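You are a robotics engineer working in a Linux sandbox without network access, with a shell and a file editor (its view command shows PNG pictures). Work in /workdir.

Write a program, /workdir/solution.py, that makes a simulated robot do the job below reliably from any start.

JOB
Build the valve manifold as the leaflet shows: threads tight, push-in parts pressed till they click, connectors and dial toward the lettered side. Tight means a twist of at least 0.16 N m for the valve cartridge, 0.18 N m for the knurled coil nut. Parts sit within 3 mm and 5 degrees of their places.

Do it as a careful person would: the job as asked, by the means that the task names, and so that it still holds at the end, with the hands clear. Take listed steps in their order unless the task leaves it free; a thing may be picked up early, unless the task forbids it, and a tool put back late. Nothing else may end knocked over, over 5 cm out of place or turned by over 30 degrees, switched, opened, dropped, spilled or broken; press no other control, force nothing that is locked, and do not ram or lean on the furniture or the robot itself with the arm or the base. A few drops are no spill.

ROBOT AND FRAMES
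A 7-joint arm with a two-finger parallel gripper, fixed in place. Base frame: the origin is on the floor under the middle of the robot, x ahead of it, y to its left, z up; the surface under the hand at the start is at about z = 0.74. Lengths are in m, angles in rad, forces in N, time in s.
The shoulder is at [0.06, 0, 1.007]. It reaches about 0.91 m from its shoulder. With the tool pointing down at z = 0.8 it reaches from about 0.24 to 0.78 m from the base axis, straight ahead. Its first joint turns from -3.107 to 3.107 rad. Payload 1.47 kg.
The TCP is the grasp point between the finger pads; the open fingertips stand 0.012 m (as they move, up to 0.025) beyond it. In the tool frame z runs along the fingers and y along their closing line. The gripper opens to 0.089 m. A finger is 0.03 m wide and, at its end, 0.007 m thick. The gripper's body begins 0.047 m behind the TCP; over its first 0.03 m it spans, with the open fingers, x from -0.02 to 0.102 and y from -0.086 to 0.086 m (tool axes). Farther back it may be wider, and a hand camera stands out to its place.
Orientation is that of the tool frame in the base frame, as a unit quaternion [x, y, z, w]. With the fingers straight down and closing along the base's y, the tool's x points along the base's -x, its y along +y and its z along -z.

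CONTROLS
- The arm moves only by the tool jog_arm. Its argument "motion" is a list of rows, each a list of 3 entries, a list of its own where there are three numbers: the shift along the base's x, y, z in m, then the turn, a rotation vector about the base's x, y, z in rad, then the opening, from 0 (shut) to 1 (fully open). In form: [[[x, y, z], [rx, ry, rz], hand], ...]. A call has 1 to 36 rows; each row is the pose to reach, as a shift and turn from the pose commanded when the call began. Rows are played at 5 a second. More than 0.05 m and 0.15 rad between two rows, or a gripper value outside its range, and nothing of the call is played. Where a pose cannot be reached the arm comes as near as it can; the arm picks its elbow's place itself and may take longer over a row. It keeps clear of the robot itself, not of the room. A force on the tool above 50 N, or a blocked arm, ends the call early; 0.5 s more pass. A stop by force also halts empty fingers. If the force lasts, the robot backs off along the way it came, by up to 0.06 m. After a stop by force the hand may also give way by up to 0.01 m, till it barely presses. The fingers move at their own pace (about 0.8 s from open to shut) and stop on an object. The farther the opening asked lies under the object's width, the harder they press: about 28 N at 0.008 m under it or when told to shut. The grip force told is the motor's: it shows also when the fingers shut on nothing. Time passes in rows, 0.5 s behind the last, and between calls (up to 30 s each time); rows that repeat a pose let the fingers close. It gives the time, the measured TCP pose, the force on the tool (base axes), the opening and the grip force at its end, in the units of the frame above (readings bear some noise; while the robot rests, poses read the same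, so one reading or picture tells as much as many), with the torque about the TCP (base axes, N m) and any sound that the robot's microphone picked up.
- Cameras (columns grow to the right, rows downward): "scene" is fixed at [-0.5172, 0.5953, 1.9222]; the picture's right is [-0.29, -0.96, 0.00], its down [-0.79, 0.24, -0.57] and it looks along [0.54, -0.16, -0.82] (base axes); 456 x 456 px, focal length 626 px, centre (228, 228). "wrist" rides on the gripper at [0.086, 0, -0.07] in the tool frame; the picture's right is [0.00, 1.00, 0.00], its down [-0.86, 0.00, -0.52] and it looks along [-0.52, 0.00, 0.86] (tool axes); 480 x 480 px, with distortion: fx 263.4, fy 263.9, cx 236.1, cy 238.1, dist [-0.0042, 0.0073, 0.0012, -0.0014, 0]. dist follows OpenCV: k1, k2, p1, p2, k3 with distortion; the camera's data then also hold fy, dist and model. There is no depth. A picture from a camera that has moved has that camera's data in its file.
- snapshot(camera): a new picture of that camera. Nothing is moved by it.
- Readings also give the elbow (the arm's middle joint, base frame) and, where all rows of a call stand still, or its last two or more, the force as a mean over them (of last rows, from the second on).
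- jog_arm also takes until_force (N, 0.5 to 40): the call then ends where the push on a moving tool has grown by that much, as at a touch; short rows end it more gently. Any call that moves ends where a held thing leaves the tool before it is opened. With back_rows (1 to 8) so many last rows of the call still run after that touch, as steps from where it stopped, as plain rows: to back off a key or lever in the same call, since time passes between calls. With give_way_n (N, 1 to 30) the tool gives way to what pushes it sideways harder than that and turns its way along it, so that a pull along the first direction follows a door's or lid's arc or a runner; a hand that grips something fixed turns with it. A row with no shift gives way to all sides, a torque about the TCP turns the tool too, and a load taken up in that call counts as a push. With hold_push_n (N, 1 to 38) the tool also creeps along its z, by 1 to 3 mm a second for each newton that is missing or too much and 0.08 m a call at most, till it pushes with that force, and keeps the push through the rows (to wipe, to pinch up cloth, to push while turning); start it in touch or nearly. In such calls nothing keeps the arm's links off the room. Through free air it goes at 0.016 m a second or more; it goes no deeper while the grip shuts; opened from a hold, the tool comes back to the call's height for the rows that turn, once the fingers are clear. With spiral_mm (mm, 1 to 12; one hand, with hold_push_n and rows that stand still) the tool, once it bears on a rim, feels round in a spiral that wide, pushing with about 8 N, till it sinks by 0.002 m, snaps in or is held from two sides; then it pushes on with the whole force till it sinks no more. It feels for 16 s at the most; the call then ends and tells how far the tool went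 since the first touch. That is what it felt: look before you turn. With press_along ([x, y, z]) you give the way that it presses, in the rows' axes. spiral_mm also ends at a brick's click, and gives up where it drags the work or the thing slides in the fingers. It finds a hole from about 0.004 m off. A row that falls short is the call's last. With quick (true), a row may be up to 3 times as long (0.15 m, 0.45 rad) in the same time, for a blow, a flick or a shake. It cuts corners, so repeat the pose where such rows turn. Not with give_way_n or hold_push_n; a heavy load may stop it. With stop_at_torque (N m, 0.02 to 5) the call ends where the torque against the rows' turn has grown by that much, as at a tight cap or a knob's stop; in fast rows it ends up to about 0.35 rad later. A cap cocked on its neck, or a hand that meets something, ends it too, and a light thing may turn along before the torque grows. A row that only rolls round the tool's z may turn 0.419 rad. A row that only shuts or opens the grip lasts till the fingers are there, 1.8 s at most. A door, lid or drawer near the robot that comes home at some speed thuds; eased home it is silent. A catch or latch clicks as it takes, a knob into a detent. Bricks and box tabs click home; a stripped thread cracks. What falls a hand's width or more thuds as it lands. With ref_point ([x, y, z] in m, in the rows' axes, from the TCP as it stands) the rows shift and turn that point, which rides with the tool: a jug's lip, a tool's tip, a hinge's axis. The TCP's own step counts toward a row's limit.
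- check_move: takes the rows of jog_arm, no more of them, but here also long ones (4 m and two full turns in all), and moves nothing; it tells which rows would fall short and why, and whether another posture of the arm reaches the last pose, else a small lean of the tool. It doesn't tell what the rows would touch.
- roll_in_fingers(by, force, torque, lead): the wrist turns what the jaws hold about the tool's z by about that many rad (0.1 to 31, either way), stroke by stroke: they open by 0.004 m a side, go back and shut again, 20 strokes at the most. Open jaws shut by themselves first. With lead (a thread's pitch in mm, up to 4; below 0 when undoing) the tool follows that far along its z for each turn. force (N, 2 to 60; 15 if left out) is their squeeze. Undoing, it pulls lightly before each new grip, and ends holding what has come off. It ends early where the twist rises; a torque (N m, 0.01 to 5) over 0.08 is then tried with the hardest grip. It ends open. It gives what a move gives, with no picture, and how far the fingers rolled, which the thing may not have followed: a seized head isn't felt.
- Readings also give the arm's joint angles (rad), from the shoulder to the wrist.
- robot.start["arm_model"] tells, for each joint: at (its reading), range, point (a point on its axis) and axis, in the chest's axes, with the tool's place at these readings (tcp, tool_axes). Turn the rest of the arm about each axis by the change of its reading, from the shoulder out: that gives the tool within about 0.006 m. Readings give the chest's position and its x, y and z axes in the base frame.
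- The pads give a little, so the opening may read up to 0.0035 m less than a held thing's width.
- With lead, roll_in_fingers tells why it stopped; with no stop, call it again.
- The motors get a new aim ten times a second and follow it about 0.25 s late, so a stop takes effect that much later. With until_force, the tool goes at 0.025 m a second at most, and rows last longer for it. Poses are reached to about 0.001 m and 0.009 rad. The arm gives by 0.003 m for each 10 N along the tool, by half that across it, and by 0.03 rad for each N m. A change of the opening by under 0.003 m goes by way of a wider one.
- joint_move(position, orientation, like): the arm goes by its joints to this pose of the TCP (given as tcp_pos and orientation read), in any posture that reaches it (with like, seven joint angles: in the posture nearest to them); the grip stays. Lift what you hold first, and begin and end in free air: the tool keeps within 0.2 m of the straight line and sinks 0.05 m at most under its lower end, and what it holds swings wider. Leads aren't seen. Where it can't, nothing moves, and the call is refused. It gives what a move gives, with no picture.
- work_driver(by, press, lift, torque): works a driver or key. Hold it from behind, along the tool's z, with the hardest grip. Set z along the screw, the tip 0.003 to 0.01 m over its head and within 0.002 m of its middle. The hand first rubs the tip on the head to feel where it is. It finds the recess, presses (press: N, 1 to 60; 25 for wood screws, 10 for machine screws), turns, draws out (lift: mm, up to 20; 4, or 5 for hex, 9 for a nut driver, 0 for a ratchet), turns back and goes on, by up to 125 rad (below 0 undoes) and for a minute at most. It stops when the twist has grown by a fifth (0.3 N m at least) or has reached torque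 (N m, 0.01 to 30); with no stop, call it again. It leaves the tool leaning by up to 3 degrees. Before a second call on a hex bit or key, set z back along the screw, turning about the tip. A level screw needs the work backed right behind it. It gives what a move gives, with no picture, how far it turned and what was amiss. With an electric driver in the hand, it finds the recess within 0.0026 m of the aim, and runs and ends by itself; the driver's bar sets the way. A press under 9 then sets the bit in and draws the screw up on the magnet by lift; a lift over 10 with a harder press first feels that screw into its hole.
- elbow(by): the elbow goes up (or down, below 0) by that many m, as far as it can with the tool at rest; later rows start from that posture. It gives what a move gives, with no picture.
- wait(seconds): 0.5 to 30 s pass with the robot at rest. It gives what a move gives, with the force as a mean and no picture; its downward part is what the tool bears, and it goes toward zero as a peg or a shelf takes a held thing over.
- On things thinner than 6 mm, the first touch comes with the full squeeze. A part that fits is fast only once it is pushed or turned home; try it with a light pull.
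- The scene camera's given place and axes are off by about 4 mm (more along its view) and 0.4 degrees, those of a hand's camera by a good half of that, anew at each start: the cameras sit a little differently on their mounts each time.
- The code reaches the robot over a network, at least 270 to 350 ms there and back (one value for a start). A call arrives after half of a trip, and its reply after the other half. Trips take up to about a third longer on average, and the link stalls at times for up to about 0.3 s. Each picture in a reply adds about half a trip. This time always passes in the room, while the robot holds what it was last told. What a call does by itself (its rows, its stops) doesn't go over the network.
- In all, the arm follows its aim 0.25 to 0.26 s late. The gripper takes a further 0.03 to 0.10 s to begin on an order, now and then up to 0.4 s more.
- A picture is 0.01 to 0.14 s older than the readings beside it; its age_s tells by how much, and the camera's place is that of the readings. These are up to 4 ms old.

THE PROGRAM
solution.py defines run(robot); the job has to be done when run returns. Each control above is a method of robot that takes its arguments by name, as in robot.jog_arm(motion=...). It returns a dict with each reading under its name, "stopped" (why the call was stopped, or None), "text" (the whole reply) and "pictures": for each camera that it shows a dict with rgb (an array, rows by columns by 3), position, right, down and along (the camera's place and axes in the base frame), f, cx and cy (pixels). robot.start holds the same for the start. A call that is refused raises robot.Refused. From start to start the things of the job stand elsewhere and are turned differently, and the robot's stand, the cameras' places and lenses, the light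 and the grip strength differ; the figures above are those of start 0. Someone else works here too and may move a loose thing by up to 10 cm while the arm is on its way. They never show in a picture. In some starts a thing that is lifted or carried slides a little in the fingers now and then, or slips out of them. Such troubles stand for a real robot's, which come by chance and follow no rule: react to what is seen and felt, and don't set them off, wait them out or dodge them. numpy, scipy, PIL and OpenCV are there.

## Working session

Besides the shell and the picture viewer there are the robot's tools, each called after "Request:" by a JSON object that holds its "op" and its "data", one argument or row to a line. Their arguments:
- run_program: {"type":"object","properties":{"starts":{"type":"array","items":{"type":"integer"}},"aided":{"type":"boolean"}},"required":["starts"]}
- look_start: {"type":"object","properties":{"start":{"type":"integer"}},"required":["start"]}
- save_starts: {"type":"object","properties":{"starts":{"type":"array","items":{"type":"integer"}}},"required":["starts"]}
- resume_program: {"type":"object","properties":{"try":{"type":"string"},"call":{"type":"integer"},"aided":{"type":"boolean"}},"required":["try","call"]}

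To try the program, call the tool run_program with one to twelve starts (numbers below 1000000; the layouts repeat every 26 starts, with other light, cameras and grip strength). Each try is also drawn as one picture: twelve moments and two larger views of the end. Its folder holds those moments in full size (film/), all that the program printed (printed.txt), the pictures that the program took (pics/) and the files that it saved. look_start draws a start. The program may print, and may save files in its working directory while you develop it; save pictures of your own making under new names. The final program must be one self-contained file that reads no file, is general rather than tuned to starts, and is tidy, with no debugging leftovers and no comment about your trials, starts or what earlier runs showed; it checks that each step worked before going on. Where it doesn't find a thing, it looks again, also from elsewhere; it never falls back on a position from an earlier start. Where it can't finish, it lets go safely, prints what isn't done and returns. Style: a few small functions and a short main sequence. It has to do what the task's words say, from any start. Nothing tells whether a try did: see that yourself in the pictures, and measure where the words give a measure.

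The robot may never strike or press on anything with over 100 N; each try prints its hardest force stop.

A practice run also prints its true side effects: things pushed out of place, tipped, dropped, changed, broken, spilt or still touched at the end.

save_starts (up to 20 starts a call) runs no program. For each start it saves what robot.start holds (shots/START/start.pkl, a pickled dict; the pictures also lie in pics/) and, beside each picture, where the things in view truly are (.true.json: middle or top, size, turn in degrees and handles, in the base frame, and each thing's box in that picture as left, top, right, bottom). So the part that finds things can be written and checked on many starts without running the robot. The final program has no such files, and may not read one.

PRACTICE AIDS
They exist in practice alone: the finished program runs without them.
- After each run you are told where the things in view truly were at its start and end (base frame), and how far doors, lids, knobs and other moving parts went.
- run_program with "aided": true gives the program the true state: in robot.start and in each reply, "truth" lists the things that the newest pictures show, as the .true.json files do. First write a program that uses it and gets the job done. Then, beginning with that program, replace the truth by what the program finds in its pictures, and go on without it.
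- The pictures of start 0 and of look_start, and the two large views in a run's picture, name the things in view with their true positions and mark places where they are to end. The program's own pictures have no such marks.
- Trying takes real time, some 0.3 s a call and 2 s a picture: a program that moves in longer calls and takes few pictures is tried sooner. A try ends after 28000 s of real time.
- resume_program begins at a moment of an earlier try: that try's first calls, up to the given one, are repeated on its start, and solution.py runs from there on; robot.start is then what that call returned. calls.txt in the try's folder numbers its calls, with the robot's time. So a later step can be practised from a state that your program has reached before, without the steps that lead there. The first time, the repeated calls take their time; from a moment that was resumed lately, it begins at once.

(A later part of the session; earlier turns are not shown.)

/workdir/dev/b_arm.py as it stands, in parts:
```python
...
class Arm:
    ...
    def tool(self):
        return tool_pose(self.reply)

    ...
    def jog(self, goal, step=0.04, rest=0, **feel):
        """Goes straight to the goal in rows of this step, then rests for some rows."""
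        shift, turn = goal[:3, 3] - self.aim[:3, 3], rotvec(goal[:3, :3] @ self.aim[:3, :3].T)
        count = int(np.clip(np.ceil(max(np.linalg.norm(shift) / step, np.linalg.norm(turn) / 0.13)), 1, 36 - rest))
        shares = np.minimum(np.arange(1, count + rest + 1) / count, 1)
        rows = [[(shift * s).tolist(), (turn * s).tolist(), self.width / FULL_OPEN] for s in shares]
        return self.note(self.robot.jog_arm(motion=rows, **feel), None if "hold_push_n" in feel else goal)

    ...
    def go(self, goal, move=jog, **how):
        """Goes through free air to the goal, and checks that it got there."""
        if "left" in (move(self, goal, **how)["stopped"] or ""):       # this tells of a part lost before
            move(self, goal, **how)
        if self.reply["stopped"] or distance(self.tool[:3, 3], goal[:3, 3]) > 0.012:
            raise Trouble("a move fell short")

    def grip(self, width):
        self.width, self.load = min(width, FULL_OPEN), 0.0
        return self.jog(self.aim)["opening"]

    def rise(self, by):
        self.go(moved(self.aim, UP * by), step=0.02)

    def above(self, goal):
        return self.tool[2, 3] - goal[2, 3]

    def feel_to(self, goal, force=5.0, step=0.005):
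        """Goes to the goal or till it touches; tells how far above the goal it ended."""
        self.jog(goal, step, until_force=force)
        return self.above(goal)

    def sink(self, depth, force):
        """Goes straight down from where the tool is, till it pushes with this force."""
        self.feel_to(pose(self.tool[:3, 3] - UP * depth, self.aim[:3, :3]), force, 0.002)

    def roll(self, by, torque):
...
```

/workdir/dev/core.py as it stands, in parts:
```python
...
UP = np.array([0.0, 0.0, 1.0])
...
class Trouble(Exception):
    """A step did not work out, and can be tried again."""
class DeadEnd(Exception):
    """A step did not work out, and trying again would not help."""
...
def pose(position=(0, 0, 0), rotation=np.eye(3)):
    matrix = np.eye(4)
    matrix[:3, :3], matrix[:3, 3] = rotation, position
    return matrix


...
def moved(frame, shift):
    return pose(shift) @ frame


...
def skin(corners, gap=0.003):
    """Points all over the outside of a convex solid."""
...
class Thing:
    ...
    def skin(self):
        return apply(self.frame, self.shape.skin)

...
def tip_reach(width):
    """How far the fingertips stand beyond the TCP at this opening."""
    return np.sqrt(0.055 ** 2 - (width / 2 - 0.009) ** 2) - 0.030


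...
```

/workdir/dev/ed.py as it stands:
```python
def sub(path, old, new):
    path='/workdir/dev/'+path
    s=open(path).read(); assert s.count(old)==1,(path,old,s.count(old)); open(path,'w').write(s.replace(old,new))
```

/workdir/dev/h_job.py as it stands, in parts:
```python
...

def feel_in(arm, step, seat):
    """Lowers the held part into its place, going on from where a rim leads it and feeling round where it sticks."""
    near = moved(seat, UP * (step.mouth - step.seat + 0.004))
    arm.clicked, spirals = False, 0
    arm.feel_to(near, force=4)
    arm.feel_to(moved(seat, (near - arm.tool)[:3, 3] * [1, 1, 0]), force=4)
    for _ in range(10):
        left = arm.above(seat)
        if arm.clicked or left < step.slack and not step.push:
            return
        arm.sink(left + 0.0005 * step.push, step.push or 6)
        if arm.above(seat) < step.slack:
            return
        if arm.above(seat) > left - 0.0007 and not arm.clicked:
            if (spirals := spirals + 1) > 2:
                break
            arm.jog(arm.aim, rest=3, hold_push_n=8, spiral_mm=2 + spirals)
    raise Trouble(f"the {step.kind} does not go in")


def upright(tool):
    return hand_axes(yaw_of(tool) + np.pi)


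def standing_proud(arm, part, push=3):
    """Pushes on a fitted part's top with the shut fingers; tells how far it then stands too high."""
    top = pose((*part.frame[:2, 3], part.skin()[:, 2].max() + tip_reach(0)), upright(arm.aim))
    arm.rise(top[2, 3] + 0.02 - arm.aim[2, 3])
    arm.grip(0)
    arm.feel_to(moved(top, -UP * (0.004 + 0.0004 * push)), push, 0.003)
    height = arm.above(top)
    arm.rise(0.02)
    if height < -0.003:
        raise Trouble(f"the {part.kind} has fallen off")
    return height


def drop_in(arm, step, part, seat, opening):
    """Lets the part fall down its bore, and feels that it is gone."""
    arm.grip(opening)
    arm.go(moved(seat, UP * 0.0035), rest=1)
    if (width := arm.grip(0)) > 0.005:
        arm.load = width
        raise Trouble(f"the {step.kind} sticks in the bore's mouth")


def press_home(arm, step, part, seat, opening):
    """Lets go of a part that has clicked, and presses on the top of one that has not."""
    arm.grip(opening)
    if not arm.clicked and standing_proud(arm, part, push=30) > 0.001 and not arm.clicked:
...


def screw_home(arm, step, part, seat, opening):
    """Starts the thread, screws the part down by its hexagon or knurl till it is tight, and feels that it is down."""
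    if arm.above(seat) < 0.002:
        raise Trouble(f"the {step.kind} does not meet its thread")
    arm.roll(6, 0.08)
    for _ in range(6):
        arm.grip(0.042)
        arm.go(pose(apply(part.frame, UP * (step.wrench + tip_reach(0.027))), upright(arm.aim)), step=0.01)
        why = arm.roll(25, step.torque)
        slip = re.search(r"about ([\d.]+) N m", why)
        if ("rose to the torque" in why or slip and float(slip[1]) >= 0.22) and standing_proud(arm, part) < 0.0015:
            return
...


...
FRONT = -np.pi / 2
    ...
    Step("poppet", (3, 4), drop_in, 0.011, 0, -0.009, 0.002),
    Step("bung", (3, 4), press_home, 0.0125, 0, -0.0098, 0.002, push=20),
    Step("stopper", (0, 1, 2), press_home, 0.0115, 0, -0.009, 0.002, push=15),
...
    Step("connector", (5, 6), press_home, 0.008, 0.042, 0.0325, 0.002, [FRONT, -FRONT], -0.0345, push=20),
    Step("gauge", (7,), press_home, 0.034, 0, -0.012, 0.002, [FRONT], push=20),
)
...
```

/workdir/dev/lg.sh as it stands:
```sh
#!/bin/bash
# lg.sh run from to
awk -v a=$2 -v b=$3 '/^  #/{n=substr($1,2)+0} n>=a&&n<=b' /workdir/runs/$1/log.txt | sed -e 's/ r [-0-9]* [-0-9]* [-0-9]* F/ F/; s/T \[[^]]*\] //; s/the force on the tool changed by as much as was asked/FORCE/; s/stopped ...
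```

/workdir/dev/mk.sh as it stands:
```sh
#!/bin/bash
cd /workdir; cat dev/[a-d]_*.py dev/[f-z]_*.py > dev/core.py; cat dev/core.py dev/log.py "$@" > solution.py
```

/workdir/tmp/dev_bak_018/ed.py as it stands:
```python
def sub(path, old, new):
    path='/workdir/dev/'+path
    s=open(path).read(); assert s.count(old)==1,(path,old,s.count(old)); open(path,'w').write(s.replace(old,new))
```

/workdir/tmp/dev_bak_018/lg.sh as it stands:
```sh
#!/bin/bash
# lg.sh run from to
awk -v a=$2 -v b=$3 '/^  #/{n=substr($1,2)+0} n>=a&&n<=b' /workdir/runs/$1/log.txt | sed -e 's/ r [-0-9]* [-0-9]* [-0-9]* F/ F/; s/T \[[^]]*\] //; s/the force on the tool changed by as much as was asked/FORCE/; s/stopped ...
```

```bash
cd /workdir; f() { dev/lg.sh $1 $2 $3 190 | grep -v "sweep\|look_over\|inspect\|SEARCH"; echo; }; f 020_start105 662 674; f 020_start105 698 737 | grep -v "w 0.0[0-9]* 0\.[0-9]  $"; f 020_start105 552 560; f 020_start120 266 275;  f 020_start120 296 304; f 020_start112 38 45; grep INSPECT runs/020_start120/log.txt | grep poppet | cut -c1-260
```

```text
  #662 1582.7 grip<pick<fetch [0.3088, 0.6371, 0.883] e -0.2 -1.8 0.0 F [0.01, -0.19, 0.16] w 0.0582 0.1  
  #663 1583.9 travel [0.308, 0.6376, 0.9293] e -1.0 -1.3 -0.7 F [0.1, -0.9, -0.2] w 0.0582 0.0  
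  #664 1585.3 travel [0.2769, 0.5609, 0.9287] e -1.0 1.9 -1.3 F [-0.1, -0.3, 0.5] w 0.0582 0.1  
  #665 1586.8 bend<go<swing<travel [0.2752, 0.5597, 0.9301] e -0.8 -0.1 0.1 F [0.1, -1.4, -0.8] w 0.0582 0.0  
  #666 1588.2 travel [0.3051, 0.6387, 0.9311] e -1.0 1.1 1.1 F [0.0, -0.2, 0.0] w 0.0582 0.0  
  #667 1589.6 travel [0.3062, 0.6378, 0.8568] e 0.1 0.2 -0.8 F [0.3, -0.1, -0.2] w 0.0582 0.0  
  #668 picture look<look_closely<pick<fetch
  #669 1593.6 feel_to<pick<fetch [0.307, 0.6383, 0.7975] e -0.6 0.4 -0.1 F [0.3, -0.5, -0.3] w 0.0582 0.0  
  #670 1595.5 grip<pick<fetch [0.3072, 0.6383, 0.7981] e -0.4 0.4 0.5 F [-0.12, -0.63, 1.34] w 0.0421 28.2  
  #671 1597.2 feel_to<pick<fetch [0.3068, 0.6384, 0.8116] e -0.8 0.5 -1.0 F [0.1, -0.3, -0.5] w 0.0421 27.7  
  #672 1599.2 travel [0.309, 0.6369, 0.931] e 1.4 -1.0 1.0 F [0.6, 0.6, -0.7] w 0.0001 19.8 row 3: the held thing left the tool 
  #673 1601.6 note<go<through [0.309, 0.6369, 0.9307] e 0.0 0.0 0.0 F [0.13, -0.01, 0.09] w 0.0001 20.7  
TROUBLE the part slipped in the fingers
  #674 1603.1 travel [0.2775, 0.557, 0.9319] e -1.0 -1.8 1.2 F [-0.7, -0.7, -0.5] w 0.0001 20.3  

  #698 1647.8 travel [0.2798, 0.6674, 0.8615] e -3.2 0.9 1.0 F [-0.4, 0.1, -0.6] w 0.0001 20.2  
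INSPECT gauge(0.2830 0.6665 0.750 yaw 48 tilt 90) 2 -> gauge(0.2813 0.6660 0.750 yaw 46 tilt 90) 
PICK gauge(0.2813 0.6660 0.750 yaw 46 tilt 90) width 0.043 play 0.006 lean -0.44 to gauge(0.6000 0.2400 0.773 yaw -156 tilt 0)
  #706 picture look<look_closely<pick<make_ready
  #708 1666.7 grip<pick<make_ready [0.2746, 0.6596, 0.7702] e 0.3 0.2 -0.0 F [-0.06, -0.24, 0.07] w 0.042 27.9  
  #709 1668.4 feel_to<pick<make_ready [0.2737, 0.6591, 0.7853] e -0.6 -0.3 0.1 F [1.1, -0.3, -0.1] w 0.042 27.3  
PUT gauge(0.6000 0.2400 0.773 yaw -156 tilt 0)
  #710 1670.3 travel [0.2725, 0.6585, 0.9492] e -1.8 -0.9 2.2 F [0.2, 0.1, -0.3] w 0.042 27.9  
  #711 1671.9 travel [0.2448, 0.5702, 0.9497] e -0.7 -0.4 2.7 F [-0.1, 0.1, -0.6] w 0.042 27.6  
  #712 1674.2 bend<go<swing<travel [0.4423, 0.4737, 0.9571] e -0.2 0.0 0.0 F [0.0, 1.1, -0.2] w 0.042 28.3  
  #713 1677.2 bend<go<swing<travel [0.582, 0.2316, 0.9661] e 0.0 -0.4 -0.1 F [0.6, -1.1, -1.3] w 0.042 27.8  
  #714 1679.0 travel [0.5818, 0.2321, 0.8427] e -0.2 0.1 -0.3 F [0.2, -0.3, -0.9] w 0.042 27.5  
  #715 1682.7 feel_to<put_down<make_ready [0.5818, 0.2326, 0.7837] e -0.2 0.6 1.7 F [0.2, 0.4, 0.2] w 0.042 27.6 row 13: FORCE 
INSPECT gauge(0.6000 0.2400 0.773 yaw -156 tilt 0) 2 -> gauge(0.5986 0.2396 0.773 yaw -157 tilt 0) 
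PICK gauge(0.5986 0.2396 0.773 yaw -157 tilt 0) width 0.043 play 0.006 lean 0.00 to gauge(0.5026 0.3636 0.803 yaw -135 tilt 0)
  #732 picture look<look_closely<pick<fetch
  #734 1712.9 grip<pick<fetch [0.598, 0.2403, 0.7973] e -0.6 0.7 -0.3 F [0.3, 0.3, -0.02] w 0.0418 27.8  
  #735 1714.5 feel_to<pick<fetch [0.599, 0.2408, 0.8124] e 0.4 1.2 -0.2 F [0.2, -0.6, 0.0] w 0.0418 28.1  
  #736 1716.9 travel [0.5977, 0.2385, 0.9291] e -0.9 -1.1 -0.9 F [-0.5, -0.4, 0.4] w 0.0 15.1 row 3: the held thing left the tool {'heard': 'thud'}
  #737 1719.2 note<go<through [0.5977, 0.2385, 0.9292] e 0.0 0.0 0.0 F [0.06, 0.24, 0.04] w 0.0 15.4  
TROUBLE the part slipped in the fingers

  #552 1386.9 grip<pick<fetch [0.6175, 0.1805, 0.8675] e -2.5 0.5 0.0 F [0.07, -0.04, 0.18] w 0.0408 0.0  
  #553 1388.1 travel [0.6182, 0.1804, 0.9302] e -1.8 0.4 0.2 F [-0.4, 0.7, -0.5] w 0.0408 0.1  
  #554 1390.5 bend<go<swing<travel [0.6201, 0.1796, 0.9302] e -0.2 0.6 0.2 F [-0.2, 0.2, -0.4] w 0.0408 0.0  
  #555 1392.1 travel [0.6212, 0.1798, 0.8315] e 0.9 0.8 -1.4 F [-0.3, -0.7, 0.0] w 0.0408 0.0  
  #556 picture look<look_closely<pick<fetch
  #557 1396.2 feel_to<pick<fetch [0.6201, 0.179, 0.7724] e 0.2 -0.1 -0.5 F [0.1, 0.4, -0.4] w 0.0408 0.0  
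  #558 1397.6 grip<pick<fetch [0.6202, 0.179, 0.7726] e 0.3 -0.1 -0.3 F [-0.08, -0.14, -0.18] w 0.0001 18.3  
  #559 1399.0 grip<pick<fetch [0.6202, 0.179, 0.7726] e 0.3 -0.1 -0.3 F [-0.03, -0.07, 0.35] w 0.0408 0.0  
TROUBLE the part does not come with the fingers
  #560 1401.4 travel [0.6204, 0.179, 0.9295] e 0.5 -0.1 -0.5 F [-0.4, 0.1, -1.1] w 0.0408 0.0  

INSPECT poppet(0.2709 0.5098 0.751 yaw -52 tilt 0) 2 -> poppet(0.2708 0.5092 0.751 yaw 88 tilt 0) true [0.271, 0.508, 0.751] yaw 161.0 tilt 0 err -0.2 1.2
PICK poppet(0.2708 0.5092 0.751 yaw 88 tilt 0) width 0.0136 play 0.006 lean 0.00 to poppet(0.5395 0.3813 0.784 yaw 60 tilt 0)
  #267  672.0 grip<pick<fetch [0.2714, 0.5098, 0.8605] e 0.5 0.0 -0.5 F [0.12, 0.16, -0.22] w 0.0287 0.0  
  #268  673.2 travel [0.2708, 0.511, 0.9298] e -0.1 1.2 -0.2 F [0.2, 1.1, -0.2] w 0.0287 0.0  
  #269  677.4 bend<go<swing<travel [0.2704, 0.5096, 0.9302] e -0.4 0.4 0.2 F [0.1, 0.1, -0.4] w 0.0287 0.1  
  #270  679.1 travel [0.2706, 0.5071, 0.8365] e -0.2 -2.1 0.5 F [-0.1, 0.8, 0.5] w 0.0287 0.1  
  #271 picture look<look_closely<pick<fetch
  #272  683.3 feel_to<pick<fetch [0.2717, 0.5085, 0.7758] e 1.0 -0.5 -0.2 F [1.3, 0.3, -1.0] w 0.0287 0.0  
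  #273  684.8 grip<pick<fetch [0.2717, 0.5085, 0.7759] e 1.0 -0.5 -0.1 F [-0.14, 0.28, -0.29] w 0.0001 17.3  
  #274  686.2 grip<pick<fetch [0.2717, 0.5085, 0.7759] e 1.0 -0.5 -0.1 F [0.15, 0.06, -0.1] w 0.0285 0.0  
TROUBLE the part does not come with the fingers
  #275  688.1 travel [0.2719, 0.5094, 0.9296] e 1.2 0.4 -0.4 F [-0.3, 0.1, 0.2] w 0.0285 0.0  

INSPECT poppet(0.3340 0.4536 0.747 yaw -43 tilt 90) 2 -> poppet(0.3354 0.4530 0.747 yaw -42 tilt 90) true [0.334, 0.454, 0.747] yaw -131.0 tilt 90 err 1.4 -1.0
PICK poppet(0.3354 0.4530 0.747 yaw -42 tilt 90) width 0.0136 play 0.003 lean 1.05 to poppet(0.4800 0.2800 0.751 yaw -176 tilt 0)
  #297  747.5 grip<pick<make_ready [0.334, 0.4539, 0.8562] e -0.0 0.3 -0.6 F [-0.2, 0.34, 0.26] w 0.023 0.1  
  #298  748.8 travel [0.3334, 0.4529, 0.929] e -0.6 -0.7 -1.0 F [0.5, 0.0, -0.8] w 0.023 0.0  
  #299  751.9 bend<go<swing<travel [0.3241, 0.4259, 0.9496] e 0.6 -0.1 -0.3 F [-0.4, 0.4, -0.4] w 0.023 0.0  
  #300  755.2 bend<go<swing<travel [0.351, 0.4392, 0.9641] e 0.2 0.0 -0.6 F [0.0, -0.7, 0.0] w 0.023 0.0  
  #301  757.0 travel [0.3519, 0.439, 0.8272] e 1.1 -0.2 0.2 F [-0.7, 0.2, 0.0] w 0.023 0.1  
  #302 picture look<look_closely<pick<make_ready
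  #303  760.6 feel_to<pick<make_ready [0.3502, 0.4384, 0.7905] e -0.6 -0.8 23.5 F [-1.0, -0.6, 0.2] w 0.023 0.1 row 10: FORCE 
TROUBLE something is in the way of the fingers
  #304  762.7 travel [0.35, 0.4382, 0.9654] e -0.2 -0.2 0.7 F [-0.2, -0.3, -0.3] w 0.023 0.0  

  #38   92.8 grip<pick<fetch [0.376, 0.239, 0.7737] e 0.7 -0.6 -0.3 F [-0.09, -0.08, 0.17] w 0.0166 27.8  
  #39   94.4 feel_to<pick<fetch [0.3755, 0.2404, 0.7894] e 0.2 0.8 0.4 F [-0.2, -0.6, -0.4] w 0.0166 27.3  
  #40   96.2 travel [0.3757, 0.2403, 0.9293] e 0.4 0.7 -0.7 F [0.1, 0.1, -0.5] w 0.0166 27.9  
  #41   97.8 travel [0.3547, 0.3296, 0.9312] e -3.6 -0.6 -0.8 F [0.3, -0.6, -1.4] w 0.0166 27.9  
BLOCK moved 0.1 -0.2 -0.03 block(0.3921 0.3640 0.761 yaw -45 tilt 0) 
  #43  100.7 travel [0.3554, 0.4374, 0.9281] e -1.5 -1.7 -1.9 F [0.0, -0.3, -0.2] w 0.0 22.4 row 3: the held thing left the tool {'heard': 'thud'}
  #44  103.0 note<go<through [0.3554, 0.4373, 0.928] e 0.0 0.0 0.0 F [0.02, 0.13, -0.07] w 0.0 22.6  
TROUBLE the part slipped in the fingers
  #45  104.0 bend<go<swing<travel [0.3547, 0.4378, 0.9278] e 342.9 -158.7 -94.2 F [-0.6, 0.4, 0.4] w 0.0 22.6 the held thing left the tool 

INSPECT poppet(0.5377 0.5728 0.751 yaw -22 tilt 0) 2 -> poppet(0.5363 0.5726 0.751 yaw 69 tilt 0) true [0.537, 0.572, 0.751] yaw -9.0 tilt 0 err -0.7 0.6
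INSPECT poppet(0.3600 0.4600 0.751 yaw 117 tilt 0) 2 -> poppet(0.3590 0.4603 0.751 yaw 36 tilt 0) true [0.359, 0.459, 0.751] yaw 39.0 tilt 0 err -0.0 1.3
INSPECT poppet(0.2709 0.5098 0.751 yaw -52 tilt 0) 2 -> poppet(0.2708 0.5092 0.751 yaw 88 tilt 0) true [0.271, 0.508, 0.751] yaw 161.0 tilt 0 err -0.2 1.2
INSPECT poppet(0.3340 0.4536 0.747 yaw -43 tilt 90) 2 -> poppet(0.3354 0.4530 0.747 yaw -42 tilt 90) true [0.334, 0.454, 0.747] yaw -131.0 tilt 90 err 1.4 -1.0
INSPECT poppet(0.3341 0.4532 0.747 yaw -40 tilt 90) 2 -> poppet(0.3358 0.4528 0.747 yaw -44 tilt 90) true [0.334, 0.454, 0.747] yaw -131.0 tilt 90 err 1.8 -1.2
INSPECT poppet(0.6000 0.2200 0.747 yaw 159 tilt 90) 2 -> poppet(0.6009 0.2187 0.747 yaw 155 tilt 90) true [0.602, 0.217, 0.747] yaw 68.0 tilt 90 err -1.1 1.7
INSPECT poppet(0.4800 0.2800 0.751 yaw -176 tilt 0) 2 -> poppet(0.4803 0.2804 0.751 yaw 47 tilt 0) true [0.48, 0.28, 0.751] yaw 9.0 tilt 0 err 0.3 0.4
```

```bash
cd /workdir; cat > /tmp/e.py <<'E'
exec(open('/workdir/dev/ed.py').read())
sub('b_arm.py','''    def rise(self, by):
        self.go(moved(self.aim, UP * by), step=0.02)
''','''    def rise(self, by):
        """Goes up out of a touch, which may have left the tool a little beside its aim."""
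        self.go(moved(self.aim, UP * by), step=0.02, rest=1)
        self.aim = pose(self.tool[:3, 3], self.aim[:3, :3])
''')
sub('b_arm.py','''    def sink(self, depth, force):
        """Goes straight down from where the tool is, till it pushes with this force."""
        self.feel_to(pose(self.tool[:3, 3] - UP * depth, self.aim[:3, :3]), force, 0.002)
''','''    def push(self, force):
        """Pushes along the fingers with this force, and gives way sideways so as to cock nothing."""
        self.jog(self.aim, rest=7, hold_push_n=force, give_way_n=1.5)
''')
s=open('/workdir/dev/h_job.py').read()
a=s.index('def feel_in'); b=s.index('def upright(tool)')
s=s[:a]+'''def feel_in(arm, step, seat):
    """Lowers the held part lightly into its place, going on from where a rim leads it; feels round where it sticks."""
    near = moved(seat, UP * (step.mouth - step.seat + 0.004))
    arm.clicked, spirals = False, [3, 4]
    arm.feel_to(near, force=4)
    arm.feel_to(moved(seat, (near - arm.tool)[:3, 3] * [1, 1, 0]), force=4)
    while not arm.clicked and (left := arm.above(seat)) > step.slack:
        if arm.feel_to(pose(arm.tool[:3, 3] - UP * left, arm.aim[:3, :3]), 6, 0.002) > max(step.slack, left - 0.0007):
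            if not spirals:
                raise Trouble(f"the {step.kind} does not go in")
            arm.jog(arm.aim, rest=3, hold_push_n=8, spiral_mm=spirals.pop(0))


'''+s[b:]
a=s.index('def standing_proud'); b=s.index('def drop_in')
s=s[:a]+'''def standing_proud(arm, part, push=0):
    """Touches or presses a fitted part's top with the shut fingers; tells how far it then stands too high."""
    top = pose((*part.frame[:2, 3], part.skin()[:, 2].max() + tip_reach(0)), upright(arm.aim))
    arm.rise(top[2, 3] + 0.02 - arm.aim[2, 3])
    arm.grip(0)
    arm.go(moved(top, UP * 0.015), rest=1)
    if arm.feel_to(moved(top, -UP * 0.005), 3, 0.003) < 0.002:
        raise Trouble(f"the {part.kind} has fallen off")
    if push:
        arm.push(push)
    height = arm.above(top)
    arm.rise(0.03)
    return height


'''+s[b:]
a=s.index('def press_home'); b=s.index('def screw_home')
s=s[:a]+'''def press_home(arm, step, part, seat, opening):
    """Pushes the part in till it clicks: in the grip if that holds firmly enough, or else on its top."""
    if step.push and not arm.clicked:
        arm.push(step.push)
    arm.grip(opening)
    arm.rise(0.02)
    for push in (22, 30, 38):
        if arm.clicked or standing_proud(arm, part, push) < 0.001 or arm.clicked:
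            return
    raise DeadEnd(f"the {step.kind} does not click home")


'''+s[b:]
s=s.replace('0.0125, 0, -0.0098, 0.002, push=20)','0.0125, 0, -0.0098, 0.007)').replace('0.0115, 0, -0.009, 0.002, push=15)','0.0115, 0, -0.009, 0.006, push=12)')
s=s.replace('0.0325, 0.002, [FRONT, -FRONT], -0.0345, push=20)','0.0325, 0.006, [FRONT, -FRONT], -0.0345, push=15)').replace('-0.012, 0.002, [FRONT], push=20)','-0.012, 0.008, [FRONT], push=15)')
open('/workdir/dev/h_job.py','w').write(s)
E
python /tmp/e.py; dev/mk.sh; sed -n '/fitting parts/,$p' dev/h_job.py
```

```text
# ---------------------------------------------------------------- fitting parts

def feel_in(arm, step, seat):
    """Lowers the held part lightly into its place, going on from where a rim leads it; feels round where it sticks."""
    near = moved(seat, UP * (step.mouth - step.seat + 0.004))
    arm.clicked, spirals = False, [3, 4]
    arm.feel_to(near, force=4)
    arm.feel_to(moved(seat, (near - arm.tool)[:3, 3] * [1, 1, 0]), force=4)
    while not arm.clicked and (left := arm.above(seat)) > step.slack:
        if arm.feel_to(pose(arm.tool[:3, 3] - UP * left, arm.aim[:3, :3]), 6, 0.002) > max(step.slack, left - 0.0007):
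            if not spirals:
                raise Trouble(f"the {step.kind} does not go in")
            arm.jog(arm.aim, rest=3, hold_push_n=8, spiral_mm=spirals.pop(0))


def upright(tool):
    return hand_axes(yaw_of(tool) + np.pi)


def standing_proud(arm, part, push=0):
    """Touches or presses a fitted part's top with the shut fingers; tells how far it then stands too high."""
    top = pose((*part.frame[:2, 3], part.skin()[:, 2].max() + tip_reach(0)), upright(arm.aim))
    arm.rise(top[2, 3] + 0.02 - arm.aim[2, 3])
    arm.grip(0)
    arm.go(moved(top, UP * 0.015), rest=1)
    if arm.feel_to(moved(top, -UP * 0.005), 3, 0.003) < 0.002:
        raise Trouble(f"the {part.kind} has fallen off")
    if push:
        arm.push(push)
    height = arm.above(top)
    arm.rise(0.03)
    return height


def drop_in(arm, step, part, seat, opening):
    """Lets the part fall down its bore, and feels that it is gone."""
    arm.grip(opening)
    arm.go(moved(seat, UP * 0.0035), rest=1)
    if (width := arm.grip(0)) > 0.005:
        arm.load = width
        raise Trouble(f"the {step.kind} sticks in the bore's mouth")


def press_home(arm, step, part, seat, opening):
    """Pushes the part in till it clicks: in the grip if that holds firmly enough, or else on its top."""
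    if step.push and not arm.clicked:
        arm.push(step.push)
    arm.grip(opening)
    arm.rise(0.02)
    for push in (22, 30, 38):
        if arm.clicked or standing_proud(arm, part, push) < 0.001 or arm.clicked:
            return
    raise DeadEnd(f"the {step.kind} does not click home")


def screw_home(arm, step, part, seat, opening):
    """Starts the thread, screws the part down by its hexagon or knurl till it is tight, and feels that it is down."""
    if arm.above(seat) < 0.002:
        raise Trouble(f"the {step.kind} does not meet its thread")
    arm.roll(6, 0.08)
    for _ in range(6):
        arm.grip(0.042)
        arm.go(pose(apply(part.frame, UP * (step.wrench + tip_reach(0.027))), upright(arm.aim)), step=0.01)
        why = arm.roll(25, step.torque)
        slip = re.search(r"about ([\d.]+) N m", why)
        if ("rose to the torque" in why or slip and float(slip[1]) >= 0.22) and standing_proud(arm, part) < 0.0015:
            return
    raise DeadEnd(f"the {step.kind} does not get tight")


def slide_on(arm, step, part, seat, opening):
    arm.grip(opening)


def square_up(cell, coil):
    """Turns a coil on its stem till it is square to the block, by gripping the flats of its terminal."""
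    arm, tool = cell.arm, pose(apply(coil, (0.035, 0, 0.006 + tip_reach(0.028))), hand_axes(yaw_of(coil) + np.pi))
    arm.travel(moved(tool, UP * 0.06))
    arm.grip(0.046)
    width = arm.feel_to(tool) < 0.003 and arm.grip(0)
    arm.grip(0.046)
    if abs(width - 0.028) > 0.002:
        raise Trouble("the coil does not sit square")


# A step's heights are those of the part's foot over the block's top: where it first meets its place (mouth) and
# where it ends or is let go (seat). It is in once it is within slack of that. The fingertips stand at tips over
# the foot to carry the part, and at wrench to screw it.
Step = namedtuple("Step", "kind bores finish tips mouth seat slack yaws aside push torque wrench",
                  defaults=(TURNS, 0, 0, 0, 0))
FRONT = -np.pi / 2
STEPS = (
    Step("strainer", (5, 6), drop_in, 0.009, 0, -0.007, 0.002),
    Step("cartridge", (5, 6), screw_home, 0.032, 0, -0.016, 0.013, torque=0.4, wrench=0.0225),
    Step("poppet", (3, 4), drop_in, 0.011, 0, -0.009, 0.002),
    Step("bung", (3, 4), press_home, 0.0125, 0, -0.0098, 0.007),
    Step("stopper", (0, 1, 2), press_home, 0.0115, 0, -0.009, 0.006, push=12),
    Step("coil", (5, 6), slide_on, 0.020, 0.060, 0.012, 0.018, [FRONT]),
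    Step("nut", (5, 6), screw_home, 0.003, 0.060, 0.0525, 0.012, torque=0.3, wrench=0.007),
    Step("connector", (5, 6), press_home, 0.008, 0.042, 0.0325, 0.006, [FRONT, -FRONT], -0.0345, push=15),
    Step("gauge", (7,), press_home, 0.034, 0, -0.012, 0.008, [FRONT], push=15),
)


def fit(cell, step, bore):
    """Fetches a part and fits it at this bore."""
    arm, (x, y, _) = cell.arm, BORES[bore]
    if step.kind in ("nut", "connector"):
        cell.follow_block()
        square_up(cell, cell.block.frame @ flat_pose(x, y, 0.012, FRONT))
    fetch(cell, step, [cell.block.frame @ flat_pose(x, y + step.aside, step.seat, yaw) for yaw in step.yaws])
    part = Thing(step.kind, cell.follow_block() @ cell.held.goal)
    seat = tool_for(cell, part.frame)
    arm.travel(moved(seat, UP * (step.mouth - step.seat + 0.04)))
    feel_in(arm, step, seat)
    step.finish(arm, step, part, seat, cell.held.opening)
    if step.finish is not drop_in:
        cell.fitted.append(part)


def recover(cell):
    """Puts back what is held and looks the bench over."""
    if cell.arm.load:
        put_down(cell, cell.held.thing.frame)
    if cell.furniture:
        cell.search()


def persist(cell, action, *arguments):
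    """Does the action, and tries it again after trouble; tells whether it got done."""
    for attempt in range(12):
        try:
            if attempt:
                recover(cell)
            action(cell, *arguments)
            return True
        except (Trouble, DeadEnd, cell.arm.robot.Refused) as trouble:
            print(f"Trouble: {trouble}.")
            if isinstance(trouble, DeadEnd):
                break
    return False


def run(robot):
    cell, to_do = Cell(Arm(robot)), [(step, bore) for step in STEPS for bore in step.bores]
    if persist(cell, Cell.survey):
        while to_do and persist(cell, fit, *to_do[0]):
            to_do.pop(0)
    persist(cell, withdraw)
    print("Not fitted: " + ", ".join(step.kind for step, _ in to_do) if to_do else "The manifold is built.")


def withdraw(cell):
    """Puts back what is held and takes the hand away."""
    if cell.arm.load:
        put_down(cell, cell.held.thing.frame)
    cell.arm.rise(max(0.0, 1.0 - cell.arm.aim[2, 3]))
```

```bash
cd /workdir; ls; ls dev; wc -l dev/*.py solution.py; cat dev/mk.sh
```

```text
dev
pics
runs
shots
solution.py
start0
tmp
a_head.py
a_i_shapes.py
b_arm.py
ba.py
base.py
c_view.py
core.py
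d_sight.py
data.py
e1.py
e2.py
e3.py
e4.py
e5.py
e6.py
e7.py
e8.py
e9.py
ed.py
eh.py
f_plan.py
g_cell.py
h_job.py
lg.sh
log.py
mk.sh
rec.py
t1.py
t10.py
t11.py
t12.py
t13.py
t14.py
t15.py
t16.py
t17.py
t18.py
t19.py
t2.py
t20.py
t21.py
t22.py
t23.py
t24.py
t25.py
t26.py
t27.py
t3.py
t4.py
t5.py
t6.py
t7.py
t8.py
t9.py
    94 dev/a_head.py
   132 dev/a_i_shapes.py
   150 dev/b_arm.py
    64 dev/ba.py
    57 dev/base.py
   132 dev/c_view.py
  1270 dev/core.py
   241 dev/d_sight.py
    42 dev/data.py
    21 dev/e1.py
    26 dev/e2.py
    49 dev/e3.py
    22 dev/e4.py
    26 dev/e5.py
    16 dev/e6.py
    10 dev/e7.py
     7 dev/e8.py
    11 dev/e9.py
     3 dev/ed.py
    45 dev/eh.py
   172 dev/f_plan.py
   121 dev/g_cell.py
   228 dev/h_job.py
    90 dev/log.py
    11 dev/rec.py
    33 dev/t1.py
    14 dev/t10.py
    18 dev/t11.py
    47 dev/t12.py
    15 dev/t13.py
     9 dev/t14.py
    10 dev/t15.py
    12 dev/t16.py
    15 dev/t17.py
     6 dev/t18.py
    15 dev/t19.py
    11 dev/t2.py
    25 dev/t20.py
    15 dev/t21.py
     9 dev/t22.py
    11 dev/t23.py
    14 dev/t24.py
     8 dev/t25.py
    10 dev/t26.py
     9 dev/t27.py
    18 dev/t3.py
    21 dev/t4.py
    18 dev/t5.py
    50 dev/t6.py
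    19 dev/t7.py
    13 dev/t8.py
    24 dev/t9.py
  1360 solution.py
  4869 total
#!/bin/bash
cd /workdir; cat dev/[a-d]_*.py dev/[f-z]_*.py > dev/core.py; cat dev/core.py dev/log.py "$@" > solution.py
```

```bash
cd /workdir; cat dev/h_job.py
```

```text
# ---------------------------------------------------------------- handling parts

def pick(cell, plan, sights):
    """Takes a part by the plan; what the cell notes as held has the grasp as it came out."""
    arm, thing = cell.arm, plan.thing
    arm.grip(plan.opening)
    sight, others = cell.look_closely(moved(plan.grasp, UP * 0.06)), cell.things(thing)
    seen = refit(thing, [sight], others)
    if not seen or distance(seen.middle, thing.middle) > 0.004:
        raise Trouble("the part is no longer where it was")
    grasp = moved(plan.grasp, (refit(thing, sights + [sight], others, 0.0008) or seen).middle - thing.middle)
    if arm.feel_to(grasp) > 0.003:
        raise Trouble("something is in the way of the fingers")
    width = arm.grip(0)
    error = (arm.tool[:3, 3] - grasp[:3, 3]) @ grasp[:3, :3] * [1, 0, 1]     # the fingers centre it along their y
    if not 0.68 * plan.width < width < plan.width + 0.004 or arm.feel_to(moved(grasp, UP * 0.015), force=12) < -0.005:
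        arm.grip(plan.opening)
        raise Trouble("the part does not come with the fingers")
    arm.load, cell.held = width, plan._replace(grasp=plan.grasp @ pose(error))
    cell.loose.remove(thing)


def tool_for(cell, frame):
    """The tool's pose that brings the held part into this one."""
    return frame @ np.linalg.inv(cell.held.thing.frame) @ cell.held.grasp


def put_down(cell, frame):
    """Sets the held part down on the bench in this pose."""
    arm, tool = cell.arm, tool_for(cell, frame)
    arm.travel(moved(tool, UP * 0.06))
    arm.feel_to(moved(tool, -UP * 0.001), force=3)
    arm.grip(cell.held.opening)
    cell.loose.append(Thing(cell.held.thing.kind, frame))
    arm.rise(0.06)


def drag(cell, part):
    """Draws a part out of a tight place, with the shut fingertips resting on it."""
    arm, (start, end) = cell.arm, cell.planner(part).drag(part)
    arm.travel(moved(start, UP * 0.05))
    arm.grip(0)
    arm.feel_to(moved(start, -UP * 0.004), force=2)
    arm.jog(moved(arm.aim, (end - start)[:3, 3]), 0.004, hold_push_n=3, press_along=(-UP).tolist())
    arm.rise(0.05)


def make_ready(cell, part, sights):
    """Stands the part up at a free spot; if the fingers cannot get at it, moves a neighbour or drags the part out."""
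    near = [thing for thing in cell.loose if distance(thing.middle, part.middle) < 0.1]
    for thing in sorted(near, key=lambda other: distance(other.middle, part.middle)):
        if plan := cell.planner(thing).rearrange(thing, cell.outline):
            pick(cell, plan, sights)
            return put_down(cell, plan.goal)
        if thing is part and not cell.planner(*near).rearrange(part, cell.outline):
            break
    drag(cell, part)


def fetch(cell, step, seats):
    """Takes a part so that it can be brought to one of the seats."""
    for _ in range(6):
        part, sights = cell.find(step.kind)
        if part.upright and (plan := cell.planner(part).move(part, seats, step)):
            return pick(cell, plan, sights)
        make_ready(cell, part, sights)
    raise Trouble(f"no {step.kind} can be taken")


# ---------------------------------------------------------------- fitting parts

def feel_in(arm, step, seat):
    """Lowers the held part lightly into its place, going on from where a rim leads it; feels round where it sticks."""
    near = moved(seat, UP * (step.mouth - step.seat + 0.004))
    arm.clicked, spirals = False, [3, 4]
    arm.feel_to(near, force=4)
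    arm.feel_to(moved(seat, (near - arm.tool)[:3, 3] * [1, 1, 0]), force=4)
    while not arm.clicked and (left := arm.above(seat)) > step.slack:
        if arm.feel_to(pose(arm.tool[:3, 3] - UP * left, arm.aim[:3, :3]), 6, 0.002) > max(step.slack, left - 0.0007):
            if not spirals:
                raise Trouble(f"the {step.kind} does not go in")
            arm.jog(arm.aim, rest=3, hold_push_n=8, spiral_mm=spirals.pop(0))


def upright(tool):
    return hand_axes(yaw_of(tool) + np.pi)


def standing_proud(arm, part, push=0):
    """Touches or presses a fitted part's top with the shut fingers; tells how far it then stands too high."""
    top = pose((*part.frame[:2, 3], part.skin()[:, 2].max() + tip_reach(0)), upright(arm.aim))
    arm.rise(top[2, 3] + 0.02 - arm.aim[2, 3])
    arm.grip(0)
    arm.go(moved(top, UP * 0.015), rest=1)
    if arm.feel_to(moved(top, -UP * 0.005), 3, 0.003) < 0.002:
        raise Trouble(f"the {part.kind} has fallen off")
    if push:
        arm.push(push)
    height = arm.above(top)
    arm.rise(0.03)
    return height


def drop_in(arm, step, part, seat, opening):
    """Lets the part fall down its bore, and feels that it is gone."""
    arm.grip(opening)
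    arm.go(moved(seat, UP * 0.0035), rest=1)
    if (width := arm.grip(0)) > 0.005:
        arm.load = width
        raise Trouble(f"the {step.kind} sticks in the bore's mouth")


def press_home(arm, step, part, seat, opening):
    """Pushes the part in till it clicks: in the grip if that holds firmly enough, or else on its top."""
    if step.push and not arm.clicked:
        arm.push(step.push)
    arm.grip(opening)
    arm.rise(0.02)
    for push in (22, 30, 38):
        if arm.clicked or standing_proud(arm, part, push) < 0.001 or arm.clicked:
            return
    raise DeadEnd(f"the {step.kind} does not click home")


def screw_home(arm, step, part, seat, opening):
    """Starts the thread, screws the part down by its hexagon or knurl till it is tight, and feels that it is down."""
    if arm.above(seat) < 0.002:
        raise Trouble(f"the {step.kind} does not meet its thread")
    arm.roll(6, 0.08)
    for _ in range(6):
        arm.grip(0.042)
        arm.go(pose(apply(part.frame, UP * (step.wrench + tip_reach(0.027))), upright(arm.aim)), step=0.01)
        why = arm.roll(25, step.torque)
        slip = re.search(r"about ([\d.]+) N m", why)
        if ("rose to the torque" in why or slip and float(slip[1]) >= 0.22) and standing_proud(arm, part) < 0.0015:
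            return
    raise DeadEnd(f"the {step.kind} does not get tight")


def slide_on(arm, step, part, seat, opening):
    arm.grip(opening)


def square_up(cell, coil):
    """Turns a coil on its stem till it is square to the block, by gripping the flats of its terminal."""
    arm, tool = cell.arm, pose(apply(coil, (0.035, 0, 0.006 + tip_reach(0.028))), hand_axes(yaw_of(coil) + np.pi))
    arm.travel(moved(tool, UP * 0.06))
    arm.grip(0.046)
    width = arm.feel_to(tool) < 0.003 and arm.grip(0)
    arm.grip(0.046)
    if abs(width - 0.028) > 0.002:
        raise Trouble("the coil does not sit square")


# A step's heights are those of the part's foot over the block's top: where it first meets its place (mouth) and
# where it ends or is let go (seat). It is in once it is within slack of that. The fingertips stand at tips over
# the foot to carry the part, and at wrench to screw it.
Step = namedtuple("Step", "kind bores finish tips mouth seat slack yaws aside push torque wrench",
                  defaults=(TURNS, 0, 0, 0, 0))
FRONT = -np.pi / 2
STEPS = (
    Step("strainer", (5, 6), drop_in, 0.009, 0, -0.007, 0.002),
    Step("cartridge", (5, 6), screw_home, 0.032, 0, -0.016, 0.013, torque=0.4, wrench=0.0225),
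    Step("poppet", (3, 4), drop_in, 0.011, 0, -0.009, 0.002),
    Step("bung", (3, 4), press_home, 0.0125, 0, -0.0098, 0.007),
    Step("stopper", (0, 1, 2), press_home, 0.0115, 0, -0.009, 0.006, push=12),
    Step("coil", (5, 6), slide_on, 0.020, 0.060, 0.012, 0.018, [FRONT]),
    Step("nut", (5, 6), screw_home, 0.003, 0.060, 0.0525, 0.012, torque=0.3, wrench=0.007),
    Step("connector", (5, 6), press_home, 0.008, 0.042, 0.0325, 0.006, [FRONT, -FRONT], -0.0345, push=15),
    Step("gauge", (7,), press_home, 0.034, 0, -0.012, 0.008, [FRONT], push=15),
)


def fit(cell, step, bore):
    """Fetches a part and fits it at this bore."""
    arm, (x, y, _) = cell.arm, BORES[bore]
    if step.kind in ("nut", "connector"):
        cell.follow_block()
        square_up(cell, cell.block.frame @ flat_pose(x, y, 0.012, FRONT))
    fetch(cell, step, [cell.block.frame @ flat_pose(x, y + step.aside, step.seat, yaw) for yaw in step.yaws])
    part = Thing(step.kind, cell.follow_block() @ cell.held.goal)
    seat = tool_for(cell, part.frame)
    arm.travel(moved(seat, UP * (step.mouth - step.seat + 0.04)))
    feel_in(arm, step, seat)
    step.finish(arm, step, part, seat, cell.held.opening)
    if step.finish is not drop_in:
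        cell.fitted.append(part)


def recover(cell):
    """Puts back what is held and looks the bench over."""
    if cell.arm.load:
        put_down(cell, cell.held.thing.frame)
    if cell.furniture:
        cell.search()


def persist(cell, action, *arguments):
    """Does the action, and tries it again after trouble; tells whether it got done."""
    for attempt in range(12):
        try:
            if attempt:
                recover(cell)
            action(cell, *arguments)
            return True
        except (Trouble, DeadEnd, cell.arm.robot.Refused) as trouble:
            print(f"Trouble: {trouble}.")
            if isinstance(trouble, DeadEnd):
                break
    return False


def run(robot):
    cell, to_do = Cell(Arm(robot)), [(step, bore) for step in STEPS for bore in step.bores]
    if persist(cell, Cell.survey):
        while to_do and persist(cell, fit, *to_do[0]):
            to_do.pop(0)
    persist(cell, withdraw)
    print("Not fitted: " + ", ".join(step.kind for step, _ in to_do) if to_do else "The manifold is built.")


def withdraw(cell):
    """Puts back what is held and takes the hand away."""
    if cell.arm.load:
        put_down(cell, cell.held.thing.frame)
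    cell.arm.rise(max(0.0, 1.0 - cell.arm.aim[2, 3]))
```

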